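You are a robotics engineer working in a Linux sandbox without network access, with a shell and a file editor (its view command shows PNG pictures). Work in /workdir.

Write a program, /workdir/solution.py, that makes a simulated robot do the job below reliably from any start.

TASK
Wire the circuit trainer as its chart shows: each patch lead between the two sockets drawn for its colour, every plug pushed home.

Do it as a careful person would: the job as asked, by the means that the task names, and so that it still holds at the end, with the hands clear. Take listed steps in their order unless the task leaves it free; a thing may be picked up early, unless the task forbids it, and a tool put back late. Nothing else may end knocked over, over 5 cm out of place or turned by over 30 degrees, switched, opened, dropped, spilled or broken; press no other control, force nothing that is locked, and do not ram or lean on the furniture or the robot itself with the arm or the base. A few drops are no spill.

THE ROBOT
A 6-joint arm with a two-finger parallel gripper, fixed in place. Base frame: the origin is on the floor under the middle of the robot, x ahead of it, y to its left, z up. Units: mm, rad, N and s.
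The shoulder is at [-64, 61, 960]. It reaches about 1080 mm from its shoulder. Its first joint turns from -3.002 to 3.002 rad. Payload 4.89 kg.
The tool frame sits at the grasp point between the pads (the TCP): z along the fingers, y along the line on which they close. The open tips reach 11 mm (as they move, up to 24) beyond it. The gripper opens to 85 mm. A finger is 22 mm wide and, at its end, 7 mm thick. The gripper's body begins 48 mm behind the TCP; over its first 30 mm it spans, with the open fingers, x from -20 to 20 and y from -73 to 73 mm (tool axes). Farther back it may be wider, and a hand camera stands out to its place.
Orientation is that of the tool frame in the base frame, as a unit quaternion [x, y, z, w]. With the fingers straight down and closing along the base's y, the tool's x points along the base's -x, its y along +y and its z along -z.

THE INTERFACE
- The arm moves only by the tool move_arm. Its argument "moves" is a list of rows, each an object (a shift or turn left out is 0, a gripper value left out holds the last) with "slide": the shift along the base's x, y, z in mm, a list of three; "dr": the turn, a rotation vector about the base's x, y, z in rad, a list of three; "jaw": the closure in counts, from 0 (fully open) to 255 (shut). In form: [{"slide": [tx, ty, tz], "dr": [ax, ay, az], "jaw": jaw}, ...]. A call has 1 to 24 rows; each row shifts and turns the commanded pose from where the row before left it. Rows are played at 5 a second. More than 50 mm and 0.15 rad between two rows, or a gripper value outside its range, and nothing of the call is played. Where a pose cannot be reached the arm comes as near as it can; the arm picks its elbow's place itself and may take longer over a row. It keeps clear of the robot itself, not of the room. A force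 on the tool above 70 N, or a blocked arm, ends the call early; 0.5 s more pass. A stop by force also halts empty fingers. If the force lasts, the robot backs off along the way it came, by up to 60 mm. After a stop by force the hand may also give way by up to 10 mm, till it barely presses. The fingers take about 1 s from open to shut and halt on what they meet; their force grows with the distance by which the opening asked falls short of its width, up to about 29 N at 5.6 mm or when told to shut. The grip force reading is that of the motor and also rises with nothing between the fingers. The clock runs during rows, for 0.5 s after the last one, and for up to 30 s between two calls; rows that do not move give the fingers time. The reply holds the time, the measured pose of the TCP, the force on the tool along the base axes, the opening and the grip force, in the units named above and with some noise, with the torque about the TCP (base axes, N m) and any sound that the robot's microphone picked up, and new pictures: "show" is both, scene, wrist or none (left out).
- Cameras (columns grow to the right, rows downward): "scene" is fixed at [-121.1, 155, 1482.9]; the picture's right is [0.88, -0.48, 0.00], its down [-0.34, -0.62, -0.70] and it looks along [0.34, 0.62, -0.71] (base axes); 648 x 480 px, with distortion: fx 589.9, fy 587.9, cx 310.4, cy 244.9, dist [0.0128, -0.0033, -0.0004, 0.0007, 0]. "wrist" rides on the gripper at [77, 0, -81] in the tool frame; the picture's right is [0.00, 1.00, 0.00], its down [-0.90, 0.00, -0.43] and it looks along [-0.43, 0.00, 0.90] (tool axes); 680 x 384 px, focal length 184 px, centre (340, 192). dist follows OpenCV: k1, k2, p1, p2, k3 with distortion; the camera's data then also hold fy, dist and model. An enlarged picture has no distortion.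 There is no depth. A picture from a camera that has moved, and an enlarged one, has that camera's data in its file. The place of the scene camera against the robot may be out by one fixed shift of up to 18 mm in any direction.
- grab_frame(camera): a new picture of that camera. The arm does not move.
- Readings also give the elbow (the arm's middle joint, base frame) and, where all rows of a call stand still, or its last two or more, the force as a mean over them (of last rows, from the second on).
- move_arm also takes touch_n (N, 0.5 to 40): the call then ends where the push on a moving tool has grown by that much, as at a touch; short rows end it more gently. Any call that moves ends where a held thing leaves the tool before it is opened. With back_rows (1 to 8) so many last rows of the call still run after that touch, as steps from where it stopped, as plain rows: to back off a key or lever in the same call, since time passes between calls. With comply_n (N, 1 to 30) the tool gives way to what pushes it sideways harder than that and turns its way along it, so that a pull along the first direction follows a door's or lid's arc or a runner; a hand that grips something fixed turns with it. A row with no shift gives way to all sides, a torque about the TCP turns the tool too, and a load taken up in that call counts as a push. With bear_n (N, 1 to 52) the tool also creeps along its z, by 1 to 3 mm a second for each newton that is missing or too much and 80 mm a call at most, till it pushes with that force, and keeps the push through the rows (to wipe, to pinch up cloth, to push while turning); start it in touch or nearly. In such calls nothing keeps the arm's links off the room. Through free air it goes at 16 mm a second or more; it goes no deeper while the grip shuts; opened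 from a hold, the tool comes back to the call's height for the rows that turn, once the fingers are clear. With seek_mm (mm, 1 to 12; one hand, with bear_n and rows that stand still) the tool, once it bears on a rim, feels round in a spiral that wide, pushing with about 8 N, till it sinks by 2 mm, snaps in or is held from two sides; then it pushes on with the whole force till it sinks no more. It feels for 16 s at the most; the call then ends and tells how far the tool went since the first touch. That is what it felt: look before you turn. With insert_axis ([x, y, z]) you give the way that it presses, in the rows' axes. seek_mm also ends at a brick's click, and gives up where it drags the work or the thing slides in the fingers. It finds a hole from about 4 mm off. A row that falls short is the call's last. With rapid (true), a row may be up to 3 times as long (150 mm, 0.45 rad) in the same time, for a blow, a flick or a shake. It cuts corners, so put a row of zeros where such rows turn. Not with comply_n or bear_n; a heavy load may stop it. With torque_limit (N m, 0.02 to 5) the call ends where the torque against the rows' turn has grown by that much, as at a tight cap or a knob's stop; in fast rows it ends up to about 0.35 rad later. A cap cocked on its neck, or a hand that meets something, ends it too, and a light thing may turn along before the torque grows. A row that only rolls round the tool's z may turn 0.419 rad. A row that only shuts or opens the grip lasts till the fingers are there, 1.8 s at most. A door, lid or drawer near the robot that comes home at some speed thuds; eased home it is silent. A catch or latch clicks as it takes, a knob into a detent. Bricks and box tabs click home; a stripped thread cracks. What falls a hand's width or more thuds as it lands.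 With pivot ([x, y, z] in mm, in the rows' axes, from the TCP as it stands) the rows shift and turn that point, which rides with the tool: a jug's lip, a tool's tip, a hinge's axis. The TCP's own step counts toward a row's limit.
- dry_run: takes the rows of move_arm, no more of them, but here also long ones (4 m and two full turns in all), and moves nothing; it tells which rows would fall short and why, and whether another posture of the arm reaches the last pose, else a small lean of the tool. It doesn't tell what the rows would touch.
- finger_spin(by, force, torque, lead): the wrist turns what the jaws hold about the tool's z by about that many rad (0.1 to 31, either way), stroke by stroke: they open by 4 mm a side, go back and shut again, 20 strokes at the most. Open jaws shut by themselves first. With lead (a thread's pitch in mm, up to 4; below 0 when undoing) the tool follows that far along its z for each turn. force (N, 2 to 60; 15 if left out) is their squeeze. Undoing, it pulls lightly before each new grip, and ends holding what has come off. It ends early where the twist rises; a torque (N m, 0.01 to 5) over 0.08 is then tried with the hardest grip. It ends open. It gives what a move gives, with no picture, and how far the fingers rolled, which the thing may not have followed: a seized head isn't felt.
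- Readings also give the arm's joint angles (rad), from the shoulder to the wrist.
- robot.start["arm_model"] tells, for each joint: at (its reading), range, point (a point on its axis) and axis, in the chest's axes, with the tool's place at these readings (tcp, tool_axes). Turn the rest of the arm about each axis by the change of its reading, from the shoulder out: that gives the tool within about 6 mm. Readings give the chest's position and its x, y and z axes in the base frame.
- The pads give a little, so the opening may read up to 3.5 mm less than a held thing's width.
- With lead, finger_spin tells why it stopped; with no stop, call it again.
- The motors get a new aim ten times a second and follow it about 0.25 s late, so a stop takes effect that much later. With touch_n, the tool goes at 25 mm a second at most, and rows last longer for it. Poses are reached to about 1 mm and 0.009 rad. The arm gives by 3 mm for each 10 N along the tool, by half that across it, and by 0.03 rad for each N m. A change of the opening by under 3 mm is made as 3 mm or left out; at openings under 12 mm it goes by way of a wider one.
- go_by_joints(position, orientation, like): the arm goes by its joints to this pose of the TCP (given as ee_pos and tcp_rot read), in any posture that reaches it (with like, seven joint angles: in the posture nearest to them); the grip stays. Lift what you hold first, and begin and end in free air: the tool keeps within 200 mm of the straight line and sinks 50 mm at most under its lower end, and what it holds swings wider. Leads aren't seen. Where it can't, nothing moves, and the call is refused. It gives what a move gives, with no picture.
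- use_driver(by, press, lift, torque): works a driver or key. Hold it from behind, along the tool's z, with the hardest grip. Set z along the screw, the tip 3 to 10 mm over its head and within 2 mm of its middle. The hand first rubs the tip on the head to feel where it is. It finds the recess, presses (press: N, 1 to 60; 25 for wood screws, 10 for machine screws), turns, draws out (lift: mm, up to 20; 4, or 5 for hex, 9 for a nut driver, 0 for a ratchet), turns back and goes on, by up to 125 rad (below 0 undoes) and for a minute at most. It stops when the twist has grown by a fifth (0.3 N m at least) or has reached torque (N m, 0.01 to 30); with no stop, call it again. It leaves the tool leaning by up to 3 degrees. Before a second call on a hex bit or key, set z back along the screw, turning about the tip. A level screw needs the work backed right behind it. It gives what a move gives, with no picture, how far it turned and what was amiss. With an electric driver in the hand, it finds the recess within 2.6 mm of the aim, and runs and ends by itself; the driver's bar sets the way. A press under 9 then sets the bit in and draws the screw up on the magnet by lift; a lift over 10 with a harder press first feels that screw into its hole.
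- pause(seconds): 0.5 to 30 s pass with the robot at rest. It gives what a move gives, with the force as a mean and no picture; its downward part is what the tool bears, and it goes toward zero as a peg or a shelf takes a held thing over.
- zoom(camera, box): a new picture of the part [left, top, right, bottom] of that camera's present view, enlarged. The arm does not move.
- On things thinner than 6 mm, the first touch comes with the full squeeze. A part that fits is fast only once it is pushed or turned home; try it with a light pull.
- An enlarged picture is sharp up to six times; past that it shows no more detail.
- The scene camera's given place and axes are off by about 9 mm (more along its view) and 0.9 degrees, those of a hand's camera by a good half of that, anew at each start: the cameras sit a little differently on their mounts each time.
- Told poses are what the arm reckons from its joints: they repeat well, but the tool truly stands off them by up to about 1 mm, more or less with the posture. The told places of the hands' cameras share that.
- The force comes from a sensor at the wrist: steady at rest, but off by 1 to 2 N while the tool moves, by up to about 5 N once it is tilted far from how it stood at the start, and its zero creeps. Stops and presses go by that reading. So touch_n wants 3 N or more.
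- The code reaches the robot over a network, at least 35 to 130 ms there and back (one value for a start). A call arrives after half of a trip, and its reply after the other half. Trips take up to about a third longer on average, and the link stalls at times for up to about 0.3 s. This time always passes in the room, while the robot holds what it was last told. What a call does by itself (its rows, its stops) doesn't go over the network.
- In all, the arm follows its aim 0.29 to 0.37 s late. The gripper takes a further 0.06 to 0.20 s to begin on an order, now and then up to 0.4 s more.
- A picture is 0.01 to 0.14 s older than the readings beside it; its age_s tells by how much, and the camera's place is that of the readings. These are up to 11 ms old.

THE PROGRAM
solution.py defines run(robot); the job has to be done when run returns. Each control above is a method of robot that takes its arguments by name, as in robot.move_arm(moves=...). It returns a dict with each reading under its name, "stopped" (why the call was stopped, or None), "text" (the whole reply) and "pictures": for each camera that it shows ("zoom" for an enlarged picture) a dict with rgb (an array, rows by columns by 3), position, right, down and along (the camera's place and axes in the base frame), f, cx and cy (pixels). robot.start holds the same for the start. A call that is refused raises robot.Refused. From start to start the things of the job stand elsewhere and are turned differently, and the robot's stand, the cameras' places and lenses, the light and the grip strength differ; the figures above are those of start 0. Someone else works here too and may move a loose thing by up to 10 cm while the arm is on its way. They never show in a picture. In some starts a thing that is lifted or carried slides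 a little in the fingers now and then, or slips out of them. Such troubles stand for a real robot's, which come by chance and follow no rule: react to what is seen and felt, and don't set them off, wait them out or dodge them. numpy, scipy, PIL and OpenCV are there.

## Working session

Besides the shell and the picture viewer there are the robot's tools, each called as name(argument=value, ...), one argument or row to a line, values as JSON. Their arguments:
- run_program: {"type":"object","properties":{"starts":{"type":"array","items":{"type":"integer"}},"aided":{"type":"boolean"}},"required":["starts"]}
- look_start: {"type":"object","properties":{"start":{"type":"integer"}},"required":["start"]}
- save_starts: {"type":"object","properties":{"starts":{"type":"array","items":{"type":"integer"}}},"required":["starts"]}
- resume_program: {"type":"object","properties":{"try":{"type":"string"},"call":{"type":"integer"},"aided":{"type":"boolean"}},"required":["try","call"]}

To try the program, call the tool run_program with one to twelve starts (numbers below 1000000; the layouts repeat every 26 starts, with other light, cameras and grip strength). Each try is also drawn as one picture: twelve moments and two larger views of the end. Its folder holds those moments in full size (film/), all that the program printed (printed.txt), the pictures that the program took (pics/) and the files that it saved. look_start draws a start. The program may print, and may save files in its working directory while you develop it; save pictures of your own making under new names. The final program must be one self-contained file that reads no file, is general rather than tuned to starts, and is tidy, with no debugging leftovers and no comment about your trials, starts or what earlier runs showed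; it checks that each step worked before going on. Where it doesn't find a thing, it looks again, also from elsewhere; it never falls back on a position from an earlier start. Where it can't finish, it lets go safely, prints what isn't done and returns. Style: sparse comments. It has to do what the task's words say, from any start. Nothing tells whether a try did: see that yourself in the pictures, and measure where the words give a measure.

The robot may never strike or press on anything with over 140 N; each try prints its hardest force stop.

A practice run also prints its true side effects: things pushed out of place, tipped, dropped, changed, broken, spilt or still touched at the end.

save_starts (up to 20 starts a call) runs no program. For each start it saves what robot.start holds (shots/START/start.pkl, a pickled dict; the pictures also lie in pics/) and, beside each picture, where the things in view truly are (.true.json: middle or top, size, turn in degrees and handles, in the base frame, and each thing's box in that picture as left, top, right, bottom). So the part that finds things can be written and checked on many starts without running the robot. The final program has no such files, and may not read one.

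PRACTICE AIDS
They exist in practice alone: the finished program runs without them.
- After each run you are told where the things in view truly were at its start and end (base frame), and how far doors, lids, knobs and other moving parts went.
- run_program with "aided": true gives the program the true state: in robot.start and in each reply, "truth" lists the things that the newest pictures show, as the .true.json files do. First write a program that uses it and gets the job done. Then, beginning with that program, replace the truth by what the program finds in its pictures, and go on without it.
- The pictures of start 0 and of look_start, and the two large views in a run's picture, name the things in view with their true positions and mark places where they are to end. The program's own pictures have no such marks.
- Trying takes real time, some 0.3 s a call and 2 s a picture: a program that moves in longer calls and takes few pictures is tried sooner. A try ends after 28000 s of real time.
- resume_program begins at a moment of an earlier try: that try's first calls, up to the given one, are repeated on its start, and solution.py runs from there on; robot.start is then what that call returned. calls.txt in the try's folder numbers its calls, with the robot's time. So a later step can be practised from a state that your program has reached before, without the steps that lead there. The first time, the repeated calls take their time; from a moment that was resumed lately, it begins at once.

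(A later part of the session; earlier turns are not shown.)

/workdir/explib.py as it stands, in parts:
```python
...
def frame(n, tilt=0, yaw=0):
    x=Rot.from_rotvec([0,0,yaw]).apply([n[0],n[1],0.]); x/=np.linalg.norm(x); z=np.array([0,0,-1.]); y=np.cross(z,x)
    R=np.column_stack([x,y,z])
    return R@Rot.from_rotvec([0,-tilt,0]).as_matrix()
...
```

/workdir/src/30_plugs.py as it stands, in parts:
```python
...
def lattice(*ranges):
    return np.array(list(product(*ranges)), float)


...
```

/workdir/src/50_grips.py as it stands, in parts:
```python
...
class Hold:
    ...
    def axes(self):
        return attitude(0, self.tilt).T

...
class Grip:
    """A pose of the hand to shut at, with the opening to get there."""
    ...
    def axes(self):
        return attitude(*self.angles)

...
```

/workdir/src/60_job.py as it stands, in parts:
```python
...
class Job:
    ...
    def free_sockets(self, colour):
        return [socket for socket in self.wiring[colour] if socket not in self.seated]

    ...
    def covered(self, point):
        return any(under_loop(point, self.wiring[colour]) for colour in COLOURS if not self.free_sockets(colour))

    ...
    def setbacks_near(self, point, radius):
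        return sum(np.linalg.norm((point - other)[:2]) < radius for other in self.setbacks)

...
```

```bash
cd /workdir && cat src/50_grips.py; cat src/90_dev.py; cat lg.sh mk.sh
```

```text
# ---------------------------------------------------------------- grips

TRAINER_EDGES = np.concatenate([
    lattice((0,), np.arange(-TRAINER_SIDE, TRAINER_SIDE + 1, 5), (3, 20, 40, 60, TRAINER_TOP)),
    lattice((28,), np.arange(-TRAINER_SIDE, TRAINER_SIDE + 1, 5), (108,)),
    lattice(range(0, 95, 5), (-TRAINER_SIDE, TRAINER_SIDE), (3, 20, 40, 60, TRAINER_TOP))])
PLUG_CORNERS = lattice((-24, -13, -4, 4), (-HALF, HALF), (-HALF, HALF))
PLUG_TOP = np.concatenate([lattice((-12, -4, 4, 12), (-4, 4), (HALF,)), lattice((17, 22, 27), (0,), (2,))])
LEANS = sorted((abs(tilt - 0.15) + 3 * abs(roll) + 3 * abs(skew), tilt, roll, skew) for tilt, roll, skew in product(
    (-0.15, 0.0, 0.15, 0.3, 0.45, 0.6), (0, -0.08, 0.08, -0.15, 0.15), (0, -0.1, 0.1, -0.2, 0.2)))
APPROACH = 90.0


@dataclass
class Hold:
    """Where a plug's body sits in the tool frame, and the tool's tilt that makes it level."""
    offset: np.ndarray
    tilt: float

    @classmethod
    def usual(cls, tilt, back=0.0):
        tips = np.array([9.5 - 11 * np.cos(tilt) - back, 0, 11 * abs(np.sin(tilt)) - 4.5])
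        return cls(TIPS * Z - tips @ attitude(0, tilt), tilt)

    @property
    def axes(self):
        return attitude(0, self.tilt).T

    @property
    def fit_to_push(self):
        corner = (np.array([-11, 0, TIPS]) - self.offset) @ self.axes
        return -0.02 < self.tilt < 0.8 and -6 < corner[0] < BODY - 1 and 8 < self.offset[2] < TIPS + 5

    def hand(self, centre, heading=0.0, roll=0.0):
        return centre - attitude(heading, self.tilt, roll) @ self.offset, (heading, self.tilt, roll)


@dataclass
class Grip:
    """A pose of the hand to shut at, with the opening to get there."""
    position: np.ndarray
    angles: tuple
    opening: float
    cost: float = 0.0
    spot: np.ndarray = None  # the point of the lead that is taken
    tail: float = 0.0  # how far along the cable from the plug's middle that is
    swing: float = 0.0  # of the hand against the lead

    @property
    def axes(self):
        return attitude(*self.angles)

    def away(self, distance):
        return self.position - distance * self.axes[:, 2]

    def keep_above(self, floor):
        corners = self.position + lattice((-11, 11), (-self.opening / 2 - 7, self.opening / 2 + 7), (TIPS,)) @ self.axes.T
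        self.position = self.position + max(floor - corners[:, 2].min(), 0) * Z
        return self

    def clears(self, points, margin=3.0):
        """Whether the hand gets there along its own axis without touching any of the points."""
        x, y, z = ((points - self.position) @ self.axes).T
        up = TIPS - z + margin
        thick = np.interp(up, (14, 15, 36, 40, 97, 103), (11, 14, 14, 20, 20, 58))
        wide = np.interp(up, (5, 15, 36, 45, 88), np.append(self.opening / 2 + np.array([8, 13, 16, 33]), 68))
        gripper = (up > 0) & (np.abs(x) < thick + margin) & (np.abs(y) < wide + margin)
        camera = (up > 90) & (x > 0) & (x < 108) & (np.abs(y) < 24)
        return not (gripper | camera).any()

    def blockage(self, leads, colour):
        """How much of the leads lies in the way of the fingers, from 0 to 1."""
        half, own = self.opening / 2, COLOURS.index(colour)
        across = np.r_[0, 3, (half + 4) / 2 + 2, half + np.array([0.5, 2.5, 4.5, 6.5, 9, 11.5])]
        columns = lattice(np.linspace(-11, 11, 9), np.r_[across, -across], (TIPS,))
        ups = np.arange(0, 66, 2.2)
        shares = leads.shares(self.position + (columns[:, None] - ups[:, None] * Z) @ self.axes.T)[0]
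        wide = np.abs(columns[:, 1:2])
        shares[wide[:, 0] < half, :, own] = 0
        in_way = (shares.sum(2) * (ups >= 2 * (wide - half - 7))).max(1)
        return in_way.mean()


import pickle, re
np.set_printoptions(precision=2, suppress=True, linewidth=200)
_LOG = open("log.txt", "w")
_KEEP = []
def log(*a):
    t = " ".join(str(x) for x in a)
    t = re.sub(r"np\.float\d+\(([^)]*)\)", r"\1", t).replace("array", "")
    t = re.sub(r"(\.\d\d)\d+", r"\1", t)
    t = re.sub(r"\s\s+", " ", t)
    _LOG.write(t + "\n"); _LOG.flush()
    if "TROUBLE" in t: print(t[:60])
_TRUTH = [None]
class _Spy:
    def __init__(self, robot): self._r = robot
    def __getattr__(self, name):
        a = getattr(self._r, name)
        if name not in ("zoom", "grab_frame", "move_arm"): return a
        def call(**k):
            r = a(**k)
            if name != "move_arm": _TRUTH[0] = r.get("truth")
            elif r["stopped"] and "as was asked" not in r["stopped"]: log("  STOP", r["stopped"])
            return r
        return call
_look = Arm.look
def look(self, points=None):
    import sys
    v = _look(self, points)
    f = sys._getframe(1)
    if f.f_code.co_name.startswith("<"): f = f.f_back
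    loc = {k: (vars(x) if hasattr(x, "__dataclass_fields__") else x) for k, x in f.f_locals.items() if k in ("hold", "expected", "colour", "socket", "plug", "grip")}
    me = f.f_locals.get("self"); loc["seated"] = set(getattr(me, "seated", ()))
    pic = dict(v.picture); pic["rgb"] = cv2.imencode(".png", v.rgb[..., ::-1])[1]
    _KEEP.append(dict(who=f.f_code.co_name, pic=pic, frame=(self.frame.origin, self.frame.yaw), mount=self.mount, position=self.position, axes=self.axes, t=self.reply["time_s"], truth=_TRUTH[0], **loc))
    _LOG.write(f"   [pic {len(_KEEP) - 1} {f.f_code.co_name}]\n")
    return v
Arm.look = look
_run = run
def run(robot):
    try:
        _run(_Spy(robot))
    finally:
        pickle.dump(_KEEP, open("keep.pkl", "wb"))
# compact log: lg.sh run [from]
python3 - "$@" <<'P'
import sys,re
r=sys.argv[1]; t0=float(sys.argv[2]) if len(sys.argv)>2 else 0; t1=float(sys.argv[3]) if len(sys.argv)>3 else 1e9
out=[];on=t0==0;pics=[]
for l in open(f'/workdir/runs/{r}/log.txt'):
    l=l.rstrip()
    m=re.match(r'\s*\[pic (\d+) (\w+)',l)
    if m: pics.append(m.group(1)); continue
    if '->' in l: on=t0<=float(l.split()[0])<=t1
    l=re.sub(r'stopped in row \d+: ','',l); l=re.sub(r'the force on the tool changed.*','force',l); l=re.sub(r'; the commanded.*','',l)
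    l=re.sub(r'-?\d\.\d+e-\d+','0',l); l=re.sub(r'(\d\d\.\d)\d',r'\1',l)
    if on: print(l[:170],('#'+pics[0]+('-'+pics[-1] if len(pics)>1 else '')) if pics else '')
    pics=[]
P
cd /workdir; cat src/[1-8]*.py src/90_dev.py > solution.py; python3 -m py_compile solution.py; rm -f log.txt
```

```bash
cd /workdir && sed -n 1,420p src/60_job.py
```

```text
# ---------------------------------------------------------------- the job

PATIENCE = 12  # rounds without progress
CARRY_Z = 130.0
HOIST_Z = 395.0
DROP, DROOP = 350.0, 70.0  # a hoisted lead hangs this far below and behind the hand
HOME_GAP, LOOSE_GAP = 1.25, 7.0  # a plug is home within the first, and stays in within the second
SOCKET_VIEWS = (((-150, 0, 260), (0, 0.6, 0)), ((-100, 130, 150), (-0.6, 0.6, 0)), ((-60, 130, 100), (0, 0.5, 0)),
                ((-100, -90, 150), (0.5, 0.7, 0)), ((-60, -110, 100), (0, 0.5, -0.3)), ((-100, 0, 130), (0, 0.7, 0.4)))
SURVEY_POINTS = ((-110, 0, 290), (-110, 150, 290), (-100, -90, 240), (-50, 40, 300))


def under_loop(point, sockets):
    """Whether a point on the table lies under the loop of a lead between two sockets."""
    ys = SOCKETS[sockets, 1]
    return ((point[1] - ys.mean()) / (np.ptp(ys) / 2 + 15)) ** 4 + (point[0] / 172) ** 4 < 1


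class Job:
    """Each lead is lifted clear of the others and wired on top of them, so that none is threaded through another."""

    def __init__(self, robot):
        self.robot = robot
        self.arm = Arm(robot)
        self.wiring = {}
        self.seated = set()  # sockets that hold their plug
        self.home = set()  # those in which it was last seen fully in
        self.idle = 0  # rounds since the last progress
        self.done = False
        self.holding = False
        self.trouble = None
        self.overview = None
        self.loose = {}
        self.setbacks = []

    def colour_of(self, socket):
        return next(colour for colour, sockets in self.wiring.items() if socket in sockets)

    def free_sockets(self, colour):
        return [socket for socket in self.wiring[colour] if socket not in self.seated]

    def note(self, socket, gap):
        """Keep what was seen at a socket; True if its plug is home."""
        for sockets, limit in ((self.seated, LOOSE_GAP), (self.home, HOME_GAP)):
            sockets.discard(socket)
            if gap < limit:
                sockets.add(socket)
        return socket in self.home

    def covered(self, point):
        return any(under_loop(point, self.wiring[colour]) for colour in COLOURS if not self.free_sockets(colour))

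    def far_end(self, plug):
        """Where the other plug of a lead is, as far as is known."""
        ends = [HOMES[socket] for socket in self.wiring[plug.colour] if socket in self.seated]
        ends += [other.centre for other in self.loose[plug.colour] if other is not plug]
        return (ends + [plug.centre])[0]

    def fixtures(self):
        return np.concatenate([TRAINER_EDGES] + [HOMES[socket] + PLUG_CORNERS for socket in self.seated])

    def setbacks_near(self, point, radius):
        return sum(np.linalg.norm((point - other)[:2]) < radius for other in self.setbacks)

    # Looking

    def spot_trainer(self):
        """Place the bench frame roughly, drawing the hand back for other views if need be."""
        arm = self.arm
        arm.frame = BASE
        x, y, z = self.robot.start["ee_pos"]
        drawn_back = 400 * ahead(np.arctan2(y, x)) + (z + 80) * Z
        heading = arm.angles[0]
        for swing in (None, 0.0, 0.4, -0.4):
            if swing is not None:
                arm.go(turn(Z, swing) @ drawn_back, angles=(heading + swing, 0.3, 0), rest=1)
            for camera in ("scene", "wrist"):
                score, frame = find_trainer(View(self.robot.grab_frame(camera=camera)["pictures"][camera]))
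                log("trainer", camera, score)
                if score > 0.75:
                    arm.frame = frame
                    return
        raise Trouble("the trainer is not in sight")

    def measure_bench(self):
        """Fit the bench frame to the sockets; the hand stays high until it has seen the whole row."""
        arm, sightings = self.arm, []
        for (x, y, z), angles in 2 * SOCKET_VIEWS:
            arm.go((x, y, max(z, 150) if sightings else 260), angles=angles, opening=85, rest=1)
            if sightings and z < 150 and arm.go((x, y, z), touch_n=10, rest=1):
                raise Trouble("the hand met something")
            view = arm.look()
            seen = find_sockets(view, 24 if sightings else 100)
            log("sockets", len(seen))
            if len(seen) >= 4:
                frame, mount, miss = calibrate(sightings + [(view.picture, seen)], arm.frame, arm.mount)
                log("bench", frame.origin, frame.yaw, mount, miss)
                if miss < 0.4 and np.linalg.norm(mount[:3]) < 30:
                    arm.frame, arm.mount = frame, mount
                    if sightings or {0, len(SOCKETS) - 1} <= set(seen):
                        sightings.append((view.picture, seen))
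            if len(sightings) == len(SOCKET_VIEWS):
                return
        if len(sightings) < 4:
            raise Trouble("the sockets could not be located")

    def study_chart(self):
        """Read the chart until two readings agree."""
        readings = []
        for position in ((-70, 0, 460), (-60, 40, 430), (-100, -40, 460), (-130, 0, 400), (-40, 0, 400)):
            self.arm.go(position, angles=(0, 0.85, 0), rest=1)
            wiring = read_chart(self.arm.look([[x, y, z] for x, z in ((110, 100), (230, 450)) for y in (-300, 300)]))
            log("chart", wiring is not None)
            if wiring and wiring in readings:
                self.wiring = wiring
                return
            readings.append(wiring)
        raise Trouble("the chart could not be read")

    def survey(self, position):
        """Find the loose plugs, and check the sockets that do not look as expected."""
        arm = self.arm
        arm.go(position, angles=(0, 0, 0), opening=24, rest=1)
        views = [arm.look(lattice((-300, 60), (-30 * side, 460 * side), (0,))) for side in (1, -1)]
        shares = [view.sample(lead_maps(view.rgb)[..., k].copy(), HOMES[:, None] + lattice(range(-16, 1, 4), (0,), (3,))).mean(1)
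                  for view, k in product(views, range(len(COLOURS)))]
        shares = np.reshape(shares, (len(views), len(COLOURS), -1)).max(0)
        for socket in range(len(SOCKETS)):
            if (shares[COLOURS.index(self.colour_of(socket)), socket] > 0.5) != (socket in self.seated):
                log("  doubt!", socket, shares[COLOURS.index(self.colour_of(socket)), socket])
                self.check_socket(socket)
        self.overview = Leads(views, self.seated)
        found = self.overview.plugs([colour for colour in COLOURS if self.free_sockets(colour)])
        for plugs in found.values():
            plugs.sort(key=lambda plug: 0.15 * self.setbacks_near(plug.centre, 25) - plug.score)
        self.loose = {colour: plugs[:len(self.free_sockets(colour))] for colour, plugs in found.items() if plugs}

    def inspect(self, plug):
        """The leads around a plug, seen from three sides."""
        arm = self.arm
        for middle in np.linspace((min(plug.centre[0], -50), plug.centre[1], 160), (-100, 0, 160), 11):
            stations = [(middle + (-50, 110, 0), (0, 0.3, 0)), (middle + (-50, -110, 0), (0, 0.3, 0)),
                        (middle + (55, 0, 0), (0, 0, 0))]
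            if all(arm.reaches(*station) for station in stations):
                break
        field = plug.centre + lattice((-165 if self.covered(plug.centre) else -115, 45), (-60, 60), (0,)) @ plug.axes.T
        views = []
        for position, angles in stations:
            arm.go(position, angles=angles, rest=1)
            views.append(arm.look(field))
        return Leads(views, self.seated)

    def gap(self, socket):
        """How far the right plug stands out of a socket, infinity if it is not in it."""
        view = self.arm.look(HOMES[socket] + [[-45, 0, 0], [25, 0, 0]])
        return CloseUp(view, self.colour_of(socket), HOMES[socket], np.eye(3)).gap()

    # Planning

    def order_costs(self):
        """For each lead taken next, how much of the later ones would have to lie under finished loops."""
        untouched = [colour for colour in self.loose if len(self.free_sockets(colour)) == 2]
        under = {(first, later): {k for k, plug in enumerate(self.loose[later])
                                  if self.covered(plug.centre) or under_loop(plug.centre, self.wiring[first])}
                 for first, later in permutations(untouched, 2)}
        costs = {}
        for order in permutations(untouched) if untouched else ():
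            cost = sum(len(set().union(*(under[first, later] for first in order[:k]))) ** 2
                       for k, later in enumerate(order))
            cost += sum(self.covered(plug.centre) for plug in self.loose[order[0]]) ** 2
            costs[order[0]] = min(cost / 2, costs.get(order[0], np.inf))
        return costs

    def choose(self):
        """The plug to take next: that of a lead that is begun, or else one that lies free and on top."""
        order_costs, options = self.order_costs(), []
        for colour, plugs in self.loose.items():
            buried = any(self.overview.lying_over(plug) & set(self.loose) for plug in plugs)
            for plug in plugs:
                grip = Grip(*Hold.usual(0.0).hand(plug.centre, plug.heading), 20)
                cost = order_costs.get(colour, -6) + 2.5 * buried + 3 * self.covered(plug.centre)
                cost += 3 * grip.blockage(self.overview, colour) + 2 * (1 - plug.score)
                options.append((cost + self.setbacks_near(plug.centre, 25) + (not grip.clears(self.fixtures())), plug))
            log("   ", colour, order_costs.get(colour), buried, [round(o[0], 1) for o in options[-len(plugs):]])
        if not options:
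            raise Trouble("no loose plug is in sight")
        return min(options, key=lambda option: option[0])[1]

    def clutter(self, colour, places):
        """How much of the other leads lies about a plug at each x, y and heading."""
        ground = lattice(range(-30, 26, 3), range(-20, 21, 3), (3,))
        shares, seen = self.overview.shares(np.array([(x, y, 0) + ground @ turn(Z, h).T for x, y, h in places]))
        return (np.delete(shares, COLOURS.index(colour), 2).sum(2) + ~seen).mean(1)

    def plan_landing(self, socket, tilt):
        """Cost and place for setting down the far end of a lead whose near end goes to a socket."""
        arm, colour = self.arm, self.colour_of(socket)
        side = np.sign(SOCKETS[self.wiring[colour], 1].mean() - SOCKETS[socket, 1])
        places = []
        for length, angle, way in product((170, 200, 230, 260), np.arange(0.35, 1.4, 0.1), (1, -1)):
            spot = SOCKETS[socket] - 50 * X - length * ahead(-way * angle)
            if -262 < spot[0] < -130 and not self.covered(spot + 25 * X):
                cost = abs(length - 215) / 150 + 0.3 * abs(angle - 0.7) + 0.7 * (way != side)
                places.append((*spot[:2], way * (2.05 - 0.3 * angle), cost))
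        best = (np.inf, None)
        for (x, y, lie, cost), clutter in zip(places, self.clutter(colour, [p[:3] for p in places]) if places else ()):
            position, angles = Hold.usual(0.3).hand(np.array([x, y, HALF]), lie)
            cost += 15 * clutter + (abs(arm.wound(position, angles) - arm.wound(position, (0, 0, 0))) > np.pi)
            reached = arm.reaches((x + DROOP, y, HOIST_Z), (0, tilt, 0)) and arm.posture(position, *angles)[0] > 30
            if cost < best[0] and reached:
                best = (cost, (x, y))
        return best

    def socket_roll(self, hold, socket):
        """The least roll at which the arm reaches a socket, or None."""
        for roll in (0, -0.1, 0.1, -0.2, 0.2, -0.3, 0.3):
            position, angles = hold.hand(HOMES[socket], 0, roll)
            if all(self.arm.reaches(position + shift, angles) for shift in (8 * X, 50 * Z)):
                return roll
        return None

    def possible(self, grip):
        return grip.clears(self.fixtures()) and all(self.arm.reaches(grip.away(d), grip.angles) for d in (0, APPROACH))

    def body_grips(self, plug, socket):
        tilts = set()
        for cost, tilt, roll, skew in LEANS:
            angles = (plug.heading + skew, tilt, roll)
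            axes = attitude(*angles)
            hold = Hold.usual(tilt + plug.pitch)
            if tilt in tilts or not self.possible(Grip(plug.centre - axes @ hold.offset, angles, 18)):
                continue
            tilts.add(tilt)
            cost += 1.5 * (not hold.fit_to_push or self.socket_roll(hold, socket) is None) + 0.3 * (hold.tilt < 0.1)
            for back, side, opening, floor in product((0, 5, 10), (0, -2, 2), (23, 18), (1, 4)):
                if abs(side) < opening / 2 - 7:
                    position = plug.centre - axes @ (Hold.usual(hold.tilt, back).offset + side * Y)
                    extra = 0.04 * back + 0.05 * abs(side) + 0.03 * (23 - opening) + 0.05 * floor
                    yield Grip(position, angles, opening, cost + extra, plug.centre).keep_above(floor)

    def cable_grips(self, path):
        for k, (point, heading) in list(enumerate(path))[2::2]:
            for tilt, swing in product((0, 0.3), (0, np.pi)):
                angles = (heading + swing, tilt, 0)
                position = point - (TIPS - 6) * attitude(*angles)[:, 2]
                yield Grip(position, angles, 15, 1.5 + 0.04 * k + tilt + 0.1 * swing, point,
                           BODY + BOOT + 6 * (k + 1), swing).keep_above(0.5)

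    def plan_pick(self, rough, socket):
        """A plug's exact pose, and the best grip on it or on its cable."""
        leads = self.inspect(rough)
        plug = leads.locate(rough)
        if plug is None or plug.score < 0.4:
            raise Trouble("the plug is not where it was")
        others = [other.centre + PLUG_TOP @ other.axes.T for plugs in self.loose.values() for other in plugs
                  if np.linalg.norm((other.centre - plug.centre)[:2]) > 8 and other is not rough]
        best = None
        for grip in sorted([*self.body_grips(plug, socket), *self.cable_grips(leads.cable(plug))], key=lambda g: g.cost):
            if best and grip.cost > best.cost:
                break
            if self.possible(grip):
                grip.block = grip.blockage(leads, plug.colour)
                grip.cost += 15 * grip.block + self.setbacks_near(grip.spot, 12) + 4 * self.covered(grip.spot)
                grip.cost += 1.5 * any(not grip.clears(points, 0.5) for points in others)
                if best is None or grip.cost < best.cost:
                    best = grip
        if best is None:
            raise Trouble("no way to take the plug")
        return plug, best

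    # Handling leads

    def take(self, grip, colour):
        arm = self.arm
        arm.go(grip.away(APPROACH), angles=grip.angles, opening=grip.opening, rest=1)
        view = arm.look(grip.spot + lattice((-40, 40), (-40, 40), (0,)))
        near = grip.spot + lattice(range(-6, 7, 2), (-1.5, 0, 1.5), (0,)) @ turn(Z, grip.angles[0]).T
        own = view.sample(lead_maps(view.rgb)[..., COLOURS.index(colour)].copy(), near[None]).mean()
        log("  there", own)
        if own < 0.15:
            raise Trouble("the lead has been moved")
        arm.go(grip.away(45))
        arm.go(grip.position, touch_n=6, step=10)
        if (grip.position - arm.position) @ grip.axes[:, 2] > 3:
            log("  touched at!", arm.position - grip.position, arm.force)
            raise Trouble("the fingers met something")
        self.holding = True
        arm.go(opening=0, rest=1, pressing=True)
        if not grip.tail and arm.width > 2 * HALF + 0.4:
            log("  again!", arm.width)
            arm.go(opening=arm.width + 5)
            arm.go(opening=0, rest=1, pressing=True)
        log("  gripped", arm.width, arm.reply["grasp_force"], arm.force, arm.position - grip.position)
        if arm.width < (0.5 if grip.tail else 7):
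            raise Trouble("the fingers shut on nothing")

    def carry(self, *waypoints, **options):
        """Move with a lead in the hand; False if it catches."""
        width = self.arm.width
        stopped = self.arm.go(*waypoints, touch_n=6, step=20, **options)
        if self.arm.width < 7 < width or "left the tool" in str(self.arm.reply["stopped"]):
            raise Trouble("the lead slipped out")
        if stopped:
            log("  caught!", self.arm.position, self.arm.force, self.arm.reply["stopped"])
        return not stopped

    def lift(self, plug, grip):
        """Raise a lead from the table, drawing it out first if its plug lies under a loop."""
        point = grip.away(50)
        waypoints = [point]
        if grip.tail and self.covered(plug.centre):
            point = point - grip.tail * ahead(grip.angles[0] - grip.swing)
            point[0] = max(point[0], TABLE_LOW[0] + 30)
            waypoints.append(point)
        if not self.carry(*waypoints, (np.clip(point[0] + 20, -250, -70), point[1], CARRY_Z)):
            raise Trouble("the lead is caught")

    def hoist(self, angles):
        """Raise a lead until it hangs clear of the table."""
        arm = self.arm
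        spots = lattice(range(-200, -129, 10), range(-400, 401, 10), (HOIST_Z,))
        for spot in spots[np.argsort(np.linalg.norm(spots - (-130, *arm.target[1:]), axis=1))]:
            if arm.reaches(spot, angles):
                if not self.carry(spot, angles=angles):
                    raise Trouble("the lead is caught")
                return

    def land(self, hold, socket):
        """Stand the hanging plug on the table, and let it lie down while the hand comes before the socket."""
        arm, angles = self.arm, (0, hold.tilt, 0)
        spot = self.plan_landing(socket, hold.tilt)[1]
        log("  land at", spot)
        if spot is not None:
            arm.go((spot[0] + DROOP, spot[1], HOIST_Z), angles=angles, step=20, rest=8)
            arm.go((*arm.target[:2], DROP + 5), step=15)
        far_end = arm.target * (1, 1, 0) - DROOP * X
        arm.go((-100, SOCKETS[socket, 1], CARRY_Z), angles=angles, step=15)
        return far_end

    def lay_down(self, plug, grip, far_end):
        """Put a lead down again so that its plug lies free and points away from the other end."""
        arm, tail = self.arm, max(grip.tail, 70)
        here = arm.target
        side = np.sign(here[1] - far_end[1])
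        places = lattice(range(-250, -109, 14), here[1] + np.arange(-150, 151, 15), np.linspace(-1.5, 1.5, 9))
        costs = 20 * self.clutter(plug.colour, places) + np.linalg.norm(places[:, :2] - here[:2], axis=1) / 200
        costs += 0.3 * np.abs(places[:, 2] - 1.2 * side)
        for k, (x, y, heading) in enumerate(places):
            line = (x, y, 0) + np.outer((25, 0, -tail), ahead(heading))
            costs[k] += 3 * any(self.covered(point + 20 * X) for point in line) + self.setbacks_near(line[1], 30)
            costs[k] += 5 * (np.linalg.norm(line[2] - far_end) > 310 - tail)
            costs[k] += 9 * (line[2, 0] < TABLE_LOW[0] + 15 or np.abs(line[:, 1]).max() > TABLE_HIGH[1] - 60)
        for x, y, heading in places[np.argsort(costs)]:
            angles = (heading + grip.swing, grip.angles[1] + plug.pitch * (not grip.tail), 0)
            spot = (x, y, HALF) - grip.tail * ahead(heading)
            goal = Grip(spot + attitude(*angles) @ grip.axes.T @ (grip.position - grip.spot), angles, 23).keep_above(3)
            if self.possible(goal):
                log("  lay down at", x, y, heading, "from", here, far_end)
                if self.carry((*goal.position[:2], CARRY_Z), angles=angles):
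                    self.carry(goal.position)
                break
        self.let_go()

    def let_go(self):
        """Lower what may be held, open, and lift the hand clear."""
        arm = self.arm
        x, y, z = arm.target
        if self.holding and z > 45 and (x < -60 or z > 100):
            arm.go((np.clip(x, -250, -110), y, z), (np.clip(x, -250, -110), y, 35), touch_n=5, step=20)
        self.holding = False
        arm.go(opening=max(arm.width, 20) + 3)
        arm.go(arm.target - max(CARRY_Z - arm.target[2], 0) * arm.axes[:, 2])

    # Plugging in

    def line_up(self, colour, hold, socket):
        """Bring the pin before its socket and see how the plug sits in the hand; None if that will not do."""
        arm, expected = self.arm, hold
        for stations in [[(70, 55)]] + 3 * [[(28, 12), (12, 0)]]:
            roll = self.socket_roll(hold, socket)
            if roll is None or not hold.fit_to_push:
                log("  unfit!", hold.offset, hold.tilt, roll)
                return None
            closeups = []
            for gap, above in stations:
                position, angles = hold.hand(HOMES[socket] + (-PIN - gap, 0, above), 0, roll)
                if arm.target[2] > position[2] + 25 and not self.carry((*position[:2], arm.target[2]), angles=angles):
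                    return None
                if not self.carry(position, angles=angles, rest=1):
                    return None
                view = arm.look(arm.position + (hold.offset + np.outer((-34, 44), hold.axes[:, 0])) @ arm.axes.T)
                closeups.append(CloseUp(view, colour, arm.position + arm.axes @ expected.offset, arm.axes @ expected.axes))
            shift, pitch, match = held_pose(closeups)
            log("  in hand", shift, np.degrees(pitch), match)
            if match < 0.8:
                return None
            before, hold = hold, Hold(expected.offset + expected.axes @ shift, expected.tilt + pitch)
            if len(stations) > 1 and np.linalg.norm(hold.offset - before.offset) < 4 and abs(hold.tilt - before.tilt) < 0.07:
                return hold if self.socket_roll(hold, socket) is not None else None
        return None

    def press(self, home):
        """Push the held plug home, and ease off."""
        arm = self.arm
        rest = arm.force
        arm.go(home + 8 * X, step=4, rest=2, pressing=True)
        log("  pushed", arm.position - home, arm.force - rest)
        arm.go((arm.position[0] + 1, *home[1:]), rest=1, pressing=True)

    def push_in(self, hold, socket):
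        """True if the pin went into the socket far enough to stay."""
        arm = self.arm
        home, angles = hold.hand(HOMES[socket] + 0.5 * Z, 0, self.socket_roll(hold, socket))
        arm.go(home - (PIN + 9) * X, angles=angles, rest=1)
        arm.go(home - (PIN + 3) * X, step=3, rest=1, touch_n=9)
        rest = arm.force
        home[1:] += (arm.target - arm.position)[1:]
        for _ in range(2):
```

```bash
cd /workdir && sed -n 421,1000p src/60_job.py
```

```text
            blocked = arm.go(home - 8 * X, touch_n=10, step=4) and arm.position[0] < home[0] - 11
            if not blocked:
                break
            log("  blocked", arm.position - home, arm.force - rest)
        if blocked:
            log("  missed!", arm.position - home, arm.force - rest)
            arm.go(bear_n=10, seek_mm=4, insert_axis=ahead(arm.frame.yaw).tolist(), rest=4)
            log("  sought", arm.position - home, arm.force - rest, arm.reply["stopped"])
            home[1:] = arm.position[1:]
        log("  entered", arm.position - home, arm.force - rest)
        if arm.position[0] > home[0] - 12:
            self.press(home)
            gap = self.gap(socket)
            log("  held gap", gap)
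            if gap < LOOSE_GAP:
                return True
        arm.go(home - (PIN + 14) * X, step=8, rest=1)
        return False

    def release(self):
        self.holding = False
        self.arm.go(opening=20)
        self.arm.go(self.arm.target - 50 * self.arm.axes[:, 2], rest=1)

    def seat(self, colour, hold, socket):
        """Plug in what is held; False if it is still in the hand."""
        for _ in range(3):
            hold = self.line_up(colour, hold, socket)
            if hold is None:
                return False
            if self.push_in(hold, socket):
                self.release()
                gap = self.gap(socket)
                log("  seated", gap, "!" * int(gap > HOME_GAP))
                if not self.note(socket, gap):
                    self.check_socket(socket)
                return True
        return False

    def check_socket(self, socket):
        """Look closely at a socket, and press its plug home if it stands out; True if it is home."""
        arm = self.arm
        holds = [(Hold.usual(tilt), self.socket_roll(Hold.usual(tilt), socket)) for tilt in (0.15, 0.3, 0.45, 0.6)]
        holds = sorted((option for option in holds if option[1] is not None), key=lambda option: abs(option[1]))
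        gap = np.inf
        for hold, roll in (3 * holds)[:4]:
            home = Grip(*hold.hand(HOMES[socket], 0, roll), 20)
            arm.go(home.away(50), angles=home.angles, opening=home.opening, rest=1)
            gap = self.gap(socket)
            log("  check", socket, gap)
            if gap < HOME_GAP:
                break
            if gap < PIN - 3:
                arm.go(home.position - gap * X, touch_n=6, step=10)
                if abs(arm.position[2] - home.position[2]) < 3:
                    arm.go(opening=0, rest=1, pressing=True)
                    self.press(home.position)
                self.release()
        return self.note(socket, gap)

    def wire_one(self):
        arm = self.arm
        rough = self.choose()
        colour, free = rough.colour, self.free_sockets(rough.colour)
        socket = min(free, key=lambda s: self.plan_landing(s, 0.3)[0])
        log(arm.reply["time_s"], rough.colour, "->", socket, rough.centre, rough.heading, rough.score)
        try:
            plug, grip = self.plan_pick(rough, socket)
        except Trouble:
            self.setbacks.append(rough.centre)
            raise
        log("  plug", plug.centre, plug.heading, plug.pitch, plug.score, "grip", grip.position - plug.centre, np.array(grip.angles), grip.opening, grip.cost, grip.block, "cable!" * (grip.tail > 0))
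        self.setbacks.append(grip.spot)
        self.take(grip, colour)
        hold = Hold((plug.centre - arm.position) @ arm.axes * (1, 0, 1), grip.angles[1] + plug.pitch)
        square = not grip.tail and arm.width < 2 * HALF + 0.8
        far_end = self.far_end(rough)
        self.lift(plug, grip)
        if square and hold.fit_to_push and self.socket_roll(hold, socket) is not None:
            if len(free) == 2:
                self.hoist((0, max(grip.angles[1], 0), 0))
                far_end = self.land(hold, socket)
            if self.seat(colour, hold, socket):
                self.setbacks.pop()
                return
            self.carry((min(arm.target[0], -70), arm.target[1], CARRY_Z))
        log("  laying down!")
        self.lay_down(plug, grip, far_end)

    def attempt(self, *steps):
        """Do some steps; if one fails, say why and let go. True if all worked."""
        try:
            for step in steps:
                step()
            return True
        except (Trouble, self.robot.Refused) as trouble:
            log("  TROUBLE", trouble)
            self.trouble = trouble
        for _ in range(2):
            with suppress(Trouble, self.robot.Refused):
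                self.let_go()
                break
        return False

    def advance(self):
        """Wire one more plug, or look at every socket when all seem to be in."""
        self.survey(SURVEY_POINTS[self.idle // 2 % len(SURVEY_POINTS)])
        if len(self.seated) < len(SOCKETS):
            self.wire_one()
        else:
            self.done = all([self.check_socket(socket) for socket in range(len(SOCKETS))])

    def withdraw(self):
        self.arm.go(SURVEY_POINTS[0], angles=(0, 0, 0), opening=85, rest=1)

    def run(self):
        if not any(self.attempt(self.spot_trainer, self.measure_bench, self.study_chart) for _ in range(3)):
            print(f"Nothing is wired: {self.trouble}.")
            return
        most = 0
        while not self.done and self.idle < PATIENCE:
            self.attempt(self.advance)
            self.idle = 0 if len(self.seated) > most else self.idle + 1
            most = max(most, len(self.seated))
        self.attempt(self.withdraw)
        self.arm.look(lattice((-250, 20), (-280, 280), (0,)))  # DEV
        for socket in range(len(SOCKETS)):
            if socket not in self.home:
                print(f"Not done: the {self.colour_of(socket)} plug is not home in {socket_name(socket)}.")
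        if self.done:
            print("All leads are wired as the chart shows, and every plug is home.")


def run(robot):
    Job(robot).run()
```

```bash
cd /workdir && mkdir -p old/v4 && cp src/* old/v4/ && python3 - <<'P'
import re
p='src/60_job.py'; s=open(p).read()
def rep(a,b):
    global s
    assert s.count(a)==1,(a,s.count(a))
    s=s.replace(a,b)
rep('''    def far_end(self, plug):''','''    def trapped(self, colour, point):
        """Whether a point of a lead lies under a finished loop; a lead that is begun lies on top of them."""
        return len(self.free_sockets(colour)) == 2 and self.covered(point)

    def far_end(self, plug):''')
rep('''        field = plug.centre + lattice((-165 if self.covered(plug.centre) else -115, 45), (-60, 60), (0,)) @ plug.axes.T
''','''        behind = 165 if self.trapped(plug.colour, plug.centre) else 115
        field = plug.centre + lattice((-behind, 45), (-60, 60), (0,)) @ plug.axes.T
''')
rep("2.5 * buried + 3 * self.covered(plug.centre)","2.5 * buried + 3 * self.trapped(colour, plug.centre)")
rep("self.setbacks_near(grip.spot, 12) + 4 * self.covered(grip.spot)","self.setbacks_near(grip.spot, 12) + 4 * self.trapped(plug.colour, grip.spot)")
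rep("if grip.tail and self.covered(plug.centre):","if grip.tail and self.trapped(plug.colour, plug.centre):")
rep("yield Grip(position, angles, 15, 1.5 + 0.04 * k","yield Grip(position, angles, 15, 1.9 + 0.04 * k")
rep('''        side = np.sign(here[1] - far_end[1])
''','''        side = np.sign(here[1] + tail * np.sin(arm.angles[0] - arm.frame.yaw - grip.swing) - far_end[1])
''')
open(p,'w').write(s)
P
sh mk.sh; ls runs | tail -5
```

```text
020_start40
020_start44
020_start47
020_start49
020_start50
```

run_program(
  starts=[38,40,32,37,42,45,51,55],
)

```text
start 38: the program ran to its end; ended at 1746 s after 1267 calls; force stops 0; side effects: none; picture: runs/021_start38/film.png
truly, at the start (base frame, mm): red patch lead middle [334.0, 740.0, 742.0]; red patch plug middle [244.0, 798.0, 745.0], turned 47.0 degrees; red patch plug middle [270.0, 826.0, 745.0], turned 47.0 degrees; orange patch lead middle [173.0, 584.0, 742.0]; orange patch plug middle [91.0, 650.0, 745.0], turned 41.0 degrees; orange patch plug middle [120.0, 675.0, 745.0], turned 41.0 degrees; yellow patch lead middle [266.0, 621.0, 742.0]; yellow patch plug middle [174.0, 674.0, 745.0], turned 50.0 degrees; yellow patch plug middle [199.0, 703.0, 745.0], turned 50.0 degrees; green patch lead middle [16.0, 455.0, 742.0]; green patch plug middle [-62.0, 528.0, 745.0], turned 36.0 degrees; green patch plug middle [-31.0, 550.0, 745.0], turned 36.0 degrees; blue patch lead middle [430.0, 711.0, 742.0]; blue patch plug middle [366.0, 795.0, 745.0], turned 28.0 degrees; blue patch plug middle [399.0, 812.0, 745.0], turned 28.0 degrees; purple patch lead middle [251.0, 698.0, 742.0]
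truly, at the end (base frame, mm): red patch lead middle [66.0, 579.0, 772.0]; red patch plug middle [49.0, 692.0, 780.0], turned 168.0 degrees; red patch plug middle [-50.0, 593.0, 780.0], turned 45.0 degrees; orange patch lead middle [162.0, 762.0, 787.0]; orange patch plug middle [72.0, 715.0, 780.0], turned 46.0 degrees; orange patch plug middle [148.0, 791.0, 780.0], turned 45.0 degrees; yellow patch lead middle [279.0, 781.0, 762.0]; yellow patch plug middle [172.0, 812.0, 780.0], turned 44.0 degrees; yellow patch plug middle [247.0, 890.0, 780.0], turned 45.0 degrees; green patch lead middle [300.0, 823.0, 765.0]; green patch plug middle [198.0, 840.0, 780.0], turned 45.0 degrees; green patch plug middle [270.0, 913.0, 780.0], turned 40.0 degrees; blue patch lead middle [215.0, 757.0, 781.0]; blue patch plug middle [220.0, 863.0, 780.0], turned -118.0 degrees; blue patch plug middle [99.0, 741.0, 780.0], turned 45.0 degrees; purple patch lead middle [107.0, 687.0, 791.0]
Not done: the yellow plug is not home in SWITCH-.

start 40: the program ran to its end; ended at 1284 s after 716 calls; force stops 0; side effects: none; picture: runs/021_start40/film.png
truly, at the start (base frame, mm): red patch lead middle [310.0, 765.0, 742.0]; red patch plug middle [228.0, 833.0, 745.0], turned 40.0 degrees; red patch plug middle [257.0, 857.0, 745.0], turned 40.0 degrees; orange patch lead middle [126.0, 632.0, 742.0]; orange patch plug middle [38.0, 678.0, 745.0], turned 48.0 degrees; orange patch plug middle [53.0, 715.0, 745.0], turned 50.0 degrees; yellow patch lead middle [156.0, 648.0, 744.0]; yellow patch plug middle [90.0, 733.0, 746.0], turned 30.0 degrees; yellow patch plug middle [126.0, 749.0, 745.0], turned 28.0 degrees; green patch lead middle [-7.0,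 526.0, 742.0]; green patch plug middle [-113.0, 536.0, 745.0], turned 74.0 degrees; green patch plug middle [-103.0, 573.0, 745.0], turned 74.0 degrees; blue patch lead middle [348.0, 862.0, 742.0]; blue patch plug middle [260.0, 920.0, 745.0], turned 47.0 degrees; blue patch plug middle [286.0, 948.0, 745.0], turned 47.0 degrees; purple patch lead middle [261.0, 646.0, 742.0]
truly, at the end (base frame, mm): red patch lead middle [35.0, 610.0, 768.0]; red patch plug middle [14.0, 727.0, 780.0], turned -135.0 degrees; red patch plug middle [-85.0, 628.0, 780.0], turned 45.0 degrees; orange patch lead middle [145.0, 719.0, 758.0]; orange patch plug middle [36.0, 750.0, 780.0], turned 45.0 degrees; orange patch plug middle [113.0, 826.0, 780.0], turned 45.0 degrees; yellow patch lead middle [243.0, 814.0, 771.0]; yellow patch plug middle [135.0, 849.0, 780.0], turned 45.0 degrees; yellow patch plug middle [212.0, 925.0, 780.0], turned 45.0 degrees; green patch lead middle [260.0, 841.0, 766.0]; green patch plug middle [234.0, 948.0, 780.0], turned 45.0 degrees; green patch plug middle [162.0, 876.0, 780.0], turned 31.0 degrees; blue patch lead middle [191.0, 771.0, 769.0]; blue patch plug middle [63.0, 777.0, 780.0], turned 45.0 degrees; blue patch plug middle [185.0, 898.0, 780.0], turned 45.0 degrees; purple patch lead middle [94.0, 677.0, 764.0]
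 TROUBLE the lead slipped out
All leads are wired as the chart shows, and every plug is home.

start 32: the program ran to its end; ended at 1032 s after 598 calls; force stops 0; side effects: none; picture: runs/021_start32/film.png
truly, at the start (base frame, mm): red patch lead middle [319.0, 782.0, 742.0]; red patch plug middle [230.0, 841.0, 745.0], turned 46.0 degrees; red patch plug middle [257.0, 868.0, 745.0], turned 46.0 degrees; orange patch lead middle [209.0, 594.0, 742.0]; orange patch plug middle [109.0, 627.0, 745.0], turned 62.0 degrees; orange patch plug middle [127.0, 661.0, 745.0], turned 60.0 degrees; yellow patch lead middle [178.0, 666.0, 745.0]; yellow patch plug middle [83.0, 732.0, 745.0], turned 50.0 degrees; yellow patch plug middle [120.0, 740.0, 745.0], turned 54.0 degrees; green patch lead middle [31.0, 457.0, 742.0]; green patch plug middle [-60.0, 511.0, 745.0], turned 49.0 degrees; green patch plug middle [-35.0, 540.0, 745.0], turned 49.0 degrees; blue patch lead middle [426.0, 841.0, 742.0]; blue patch plug middle [328.0, 880.0, 745.0], turned 58.0 degrees; blue patch plug middle [348.0, 912.0, 745.0], turned 58.0 degrees; purple patch lead middle [207.0, 715.0, 743.0]
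truly, at the end (base frame, mm): red patch lead middle [31.0, 614.0, 771.0]; red patch plug middle [14.0, 727.0, 780.0], turned 179.0 degrees; red patch plug middle [-85.0, 628.0, 780.0], turned 45.0 degrees; orange patch lead middle [126.0, 721.0, 763.0]; orange patch plug middle [113.0, 826.0, 780.0], turned 44.0 degrees; orange patch plug middle [36.0, 750.0, 780.0], turned 45.0 degrees; yellow patch lead middle [234.0, 860.0, 764.0]; yellow patch plug middle [212.0, 925.0, 780.0], turned 45.0 degrees; yellow patch plug middle [135.0, 849.0, 780.0], turned 45.0 degrees; green patch lead middle [264.0, 844.0, 765.0]; green patch plug middle [234.0, 948.0, 780.0], turned 45.0 degrees; green patch plug middle [162.0, 876.0, 780.0], turned 53.0 degrees; blue patch lead middle [188.0, 778.0, 766.0]; blue patch plug middle [185.0, 898.0, 780.0], turned -170.0 degrees; blue patch plug middle [63.0, 777.0, 780.0], turned 45.0 degrees; purple patch lead middle [87.0, 678.0, 767.0]
All leads are wired as the chart shows, and every plug is home.

start 37: the program ran to its end; ended at 984 s after 555 calls; force stops 0; side effects: none; picture: runs/021_start37/film.png
truly, at the start (base frame, mm): red patch lead middle [332.0, 749.0, 744.0]; red patch plug middle [237.0, 804.0, 745.0], turned 53.0 degrees; red patch plug middle [265.0, 824.0, 745.0], turned 53.0 degrees; orange patch lead middle [142.0, 596.0, 742.0]; orange patch plug middle [61.0, 664.0, 745.0], turned 41.0 degrees; orange patch plug middle [90.0, 688.0, 745.0], turned 40.0 degrees; yellow patch lead middle [216.0, 667.0, 742.0]; yellow patch plug middle [126.0, 722.0, 745.0], turned 48.0 degrees; yellow patch plug middle [151.0, 750.0, 745.0], turned 48.0 degrees; green patch lead middle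 [55.0, 457.0, 742.0]; green patch plug middle [-34.0, 516.0, 745.0], turned 47.0 degrees; green patch plug middle [-8.0, 543.0, 745.0], turned 47.0 degrees; blue patch lead middle [358.0, 802.0, 744.0]; blue patch plug middle [290.0, 873.0, 746.0], turned 27.0 degrees; blue patch plug middle [313.0, 905.0, 745.0], turned 33.0 degrees; purple patch lead middle [260.0, 706.0, 742.0]
truly, at the end (base frame, mm): red patch lead middle [31.0, 614.0, 771.0]; red patch plug middle [14.0, 727.0, 780.0], turned 97.0 degrees; red patch plug middle [-85.0, 628.0, 780.0], turned 45.0 degrees; orange patch lead middle [145.0, 719.0, 759.0]; orange patch plug middle [36.0, 750.0, 780.0], turned 45.0 degrees; orange patch plug middle [113.0, 826.0, 780.0], turned 45.0 degrees; yellow patch lead middle [225.0, 816.0, 764.0]; yellow patch plug middle [212.0, 925.0, 780.0], turned 45.0 degrees; yellow patch plug middle [135.0, 849.0, 780.0], turned 54.0 degrees; green patch lead middle [265.0, 838.0, 768.0]; green patch plug middle [234.0, 948.0, 780.0], turned 45.0 degrees; green patch plug middle [162.0, 876.0, 780.0], turned -135.0 degrees; blue patch lead middle [192.0, 772.0, 771.0]; blue patch plug middle [63.0, 777.0, 780.0], turned 45.0 degrees; blue patch plug middle [185.0, 898.0, 780.0], turned 45.0 degrees; purple patch lead middle [86.0, 673.0, 774.0]
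All leads are wired as the chart shows, and every plug is home.

start 42: the program ran to its end; ended at 940 s after 563 calls; force stops 0; side effects: none; picture: runs/021_start42/film.png
truly, at the start (base frame, mm): red patch lead middle [331.0, 769.0, 742.0]; red patch plug middle [234.0, 812.0, 745.0], turned 56.0 degrees; red patch plug middle [256.0, 843.0, 745.0], turned 56.0 degrees; orange patch lead middle [203.0, 566.0, 742.0]; orange patch plug middle [106.0, 609.0, 745.0], turned 56.0 degrees; orange patch plug middle [128.0, 640.0, 745.0], turned 56.0 degrees; yellow patch lead middle [242.0, 615.0, 742.0]; yellow patch plug middle [156.0, 676.0, 745.0], turned 44.0 degrees; yellow patch plug middle [183.0, 702.0, 745.0], turned 44.0 degrees; green patch lead middle [83.0, 484.0, 743.0]; green patch plug middle [-23.0, 484.0, 745.0], turned 81.0 degrees; green patch plug middle [-16.0, 521.0, 745.0], turned 81.0 degrees; blue patch lead middle [407.0, 802.0, 742.0]; blue patch plug middle [327.0, 870.0, 745.0], turned 39.0 degrees; blue patch plug middle [356.0, 894.0, 745.0], turned 39.0 degrees; purple patch lead middle [268.0, 694.0, 742.0]
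truly, at the end (base frame, mm): red patch lead middle [66.0, 583.0, 763.0]; red patch plug middle [49.0, 692.0, 780.0], turned 36.0 degrees; red patch plug middle [-50.0, 593.0, 780.0], turned 45.0 degrees; orange patch lead middle [179.0, 682.0, 759.0]; orange patch plug middle [72.0, 715.0, 780.0], turned 45.0 degrees; orange patch plug middle [148.0, 791.0, 780.0], turned 45.0 degrees; yellow patch lead middle [281.0, 785.0, 760.0]; yellow patch plug middle [171.0, 814.0, 780.0], turned 45.0 degrees; yellow patch plug middle [247.0, 890.0, 780.0], turned 45.0 degrees; green patch lead middle [307.0, 837.0, 761.0]; green patch plug middle [270.0, 912.0, 780.0], turned 45.0 degrees; green patch plug middle [198.0, 840.0, 780.0], turned 45.0 degrees; blue patch lead middle [225.0, 742.0, 768.0]; blue patch plug middle [220.0, 863.0, 780.0], turned -137.0 degrees; blue patch plug middle [99.0, 741.0, 780.0], turned 45.0 degrees; purple patch lead middle [127.0, 638.0, 765.0]
All leads are wired as the chart shows, and every plug is home.

start 45: the program ran to its end; ended at 936 s after 554 calls; force stops 0; side effects: none; picture: runs/021_start45/film.png
truly, at the start (base frame, mm): red patch lead middle [322.0, 741.0, 742.0]; red patch plug middle [247.0, 818.0, 745.0], turned 34.0 degrees; red patch plug middle [279.0, 839.0, 745.0], turned 34.0 degrees; orange patch lead middle [147.0, 580.0, 742.0]; orange patch plug middle [66.0, 649.0, 745.0], turned 39.0 degrees; orange patch plug middle [96.0, 673.0, 745.0], turned 39.0 degrees; yellow patch lead middle [170.0, 685.0, 742.0]; yellow patch plug middle [78.0, 740.0, 745.0], turned 50.0 degrees; yellow patch plug middle [105.0, 767.0, 745.0], turned 50.0 degrees; green patch lead middle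 [-28.0, 466.0, 742.0]; green patch plug middle [-104.0, 540.0, 745.0], turned 35.0 degrees; green patch plug middle [-73.0, 562.0, 745.0], turned 35.0 degrees; blue patch lead middle [358.0, 834.0, 742.0]; blue patch plug middle [293.0, 918.0, 745.0], turned 27.0 degrees; blue patch plug middle [327.0, 935.0, 745.0], turned 27.0 degrees; purple patch lead middle [243.0, 662.0, 744.0]
truly, at the end (base frame, mm): red patch lead middle [32.0, 607.0, 764.0]; red patch plug middle [-85.0, 628.0, 780.0], turned 45.0 degrees; red patch plug middle [14.0, 727.0, 780.0], turned 45.0 degrees; orange patch lead middle [131.0, 719.0, 764.0]; orange patch plug middle [113.0, 826.0, 780.0], turned 45.0 degrees; orange patch plug middle [36.0, 750.0, 780.0], turned -132.0 degrees; yellow patch lead middle [231.0, 812.0, 761.0]; yellow patch plug middle [212.0, 925.0, 780.0], turned 45.0 degrees; yellow patch plug middle [135.0, 849.0, 780.0], turned -135.0 degrees; green patch lead middle [264.0, 844.0, 767.0]; green patch plug middle [234.0, 948.0, 780.0], turned 45.0 degrees; green patch plug middle [162.0, 876.0, 780.0], turned -137.0 degrees; blue patch lead middle [192.0, 773.0, 765.0]; blue patch plug middle [63.0, 777.0, 780.0], turned 45.0 degrees; blue patch plug middle [185.0, 898.0, 780.0], turned 45.0 degrees; purple patch lead middle [94.0, 674.0, 770.0]
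All leads are wired as the chart shows, and every plug is home.

start 51: the program ran to its end; ended at 103 s after 84 calls; force stops 0; side effects: none; picture: runs/021_start51/film.png
truly, at the start (base frame, mm): red patch lead middle [749.0, 327.0, 743.0]; red patch plug middle [750.0, 436.0, 746.0], turned -10.0 degrees; red patch plug middle [787.0, 425.0, 745.0], turned -10.0 degrees; orange patch lead middle [512.0, 330.0, 742.0]; orange patch plug middle [504.0, 436.0, 745.0], turned -6.0 degrees; orange patch plug middle [542.0, 432.0, 745.0], turned -6.0 degrees; yellow patch lead middle [572.0, 406.0, 742.0]; yellow patch plug middle [576.0, 512.0, 745.0], turned -12.0 degrees; yellow patch plug middle [613.0, 504.0, 745.0], turned -12.0 degrees; green patch lead middle [310.0, 361.0, 742.0]; green patch plug middle [325.0, 466.0, 745.0], turned -18.0 degrees; green patch plug middle [361.0, 454.0, 745.0], turned -18.0 degrees; blue patch lead middle [854.0, 336.0, 742.0]; blue patch plug middle [857.0, 441.0, 745.0], turned -12.0 degrees; blue patch plug middle [894.0, 434.0, 745.0], turned -12.0 degrees; purple patch lead middle [743.0, 414.0, 742.0]
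truly, at the end (base frame, mm): red patch lead middle [749.0, 327.0, 743.0]; red patch plug middle [750.0, 436.0, 746.0], turned -10.0 degrees; red patch plug middle [787.0, 425.0, 745.0], turned -10.0 degrees; orange patch lead middle [512.0, 330.0, 742.0]; orange patch plug middle [504.0, 436.0, 745.0], turned -6.0 degrees; orange patch plug middle [542.0, 432.0, 745.0], turned -6.0 degrees; yellow patch lead middle [572.0, 406.0, 742.0]; yellow patch plug middle [576.0, 512.0, 745.0], turned -12.0 degrees; yellow patch plug middle [613.0, 504.0, 745.0], turned -12.0 degrees; green patch lead middle [310.0, 361.0, 742.0]; green patch plug middle [325.0, 466.0, 745.0], turned -18.0 degrees; green patch plug middle [361.0, 454.0, 745.0], turned -18.0 degrees; blue patch lead middle [854.0, 336.0, 742.0]; blue patch plug middle [857.0, 441.0, 745.0], turned -12.0 degrees; blue patch plug middle [894.0, 434.0, 745.0], turned -12.0 degrees; purple patch lead middle [743.0, 414.0, 742.0]
 TROUBLE the chart could not be read
 TROUBLE the chart could not be read
 TROUBLE the chart could not be read
Nothing is wired: the chart could not be read.

start 55: the program ran to its end; ended at 923 s after 549 calls; force stops 0; side effects: none; picture: runs/021_start55/film.png
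truly, at the start (base frame, mm): red patch lead middle [266.0, 711.0, 742.0]; red patch plug middle [202.0, 796.0, 745.0], turned 27.0 degrees; red patch plug middle [236.0, 813.0, 745.0], turned 27.0 degrees; orange patch lead middle [124.0, 598.0, 743.0]; orange patch plug middle [21.0, 640.0, 745.0], turned 59.0 degrees; orange patch plug middle [50.0, 666.0, 745.0], turned 60.0 degrees; yellow patch lead middle [171.0, 627.0, 744.0]; yellow patch plug middle [92.0, 695.0, 745.0], turned 43.0 degrees; yellow patch plug middle [115.0, 716.0, 745.0], turned 40.0 degrees; green patch lead middle [65.0, 394.0, 742.0]; green patch plug middle [-16.0, 462.0, 745.0], turned 40.0 degrees; green patch plug middle [14.0, 487.0, 745.0], turned 40.0 degrees; blue patch lead middle [385.0, 733.0, 742.0]; blue patch plug middle [294.0, 786.0, 745.0], turned 50.0 degrees; blue patch plug middle [319.0, 815.0, 745.0], turned 50.0 degrees; purple patch lead middle [237.0, 651.0, 742.0]
truly, at the end (base frame, mm): red patch lead middle [-3.0, 582.0, 767.0]; red patch plug middle [-22.0, 692.0, 780.0], turned -124.0 degrees; red patch plug middle [-121.0, 593.0, 780.0], turned 45.0 degrees; orange patch lead middle [110.0, 684.0, 759.0]; orange patch plug middle [1.0, 715.0, 780.0], turned 45.0 degrees; orange patch plug middle [77.0, 791.0, 780.0], turned 45.0 degrees; yellow patch lead middle [206.0, 790.0, 765.0]; yellow patch plug middle [176.0, 890.0, 780.0], turned -142.0 degrees; yellow patch plug middle [100.0, 814.0, 780.0], turned 45.0 degrees; green patch lead middle [226.0, 808.0, 765.0]; green patch plug middle [199.0, 913.0, 780.0], turned 45.0 degrees; green patch plug middle [127.0, 840.0, 780.0], turned -50.0 degrees; blue patch lead middle [154.0, 741.0, 776.0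]; blue patch plug middle [149.0, 863.0, 780.0], turned 166.0 degrees; blue patch plug middle [28.0, 741.0, 780.0], turned 45.0 degrees; purple patch lead middle [54.0, 635.0, 767.0]
All leads are wired as the chart shows, and every plug is home.
```

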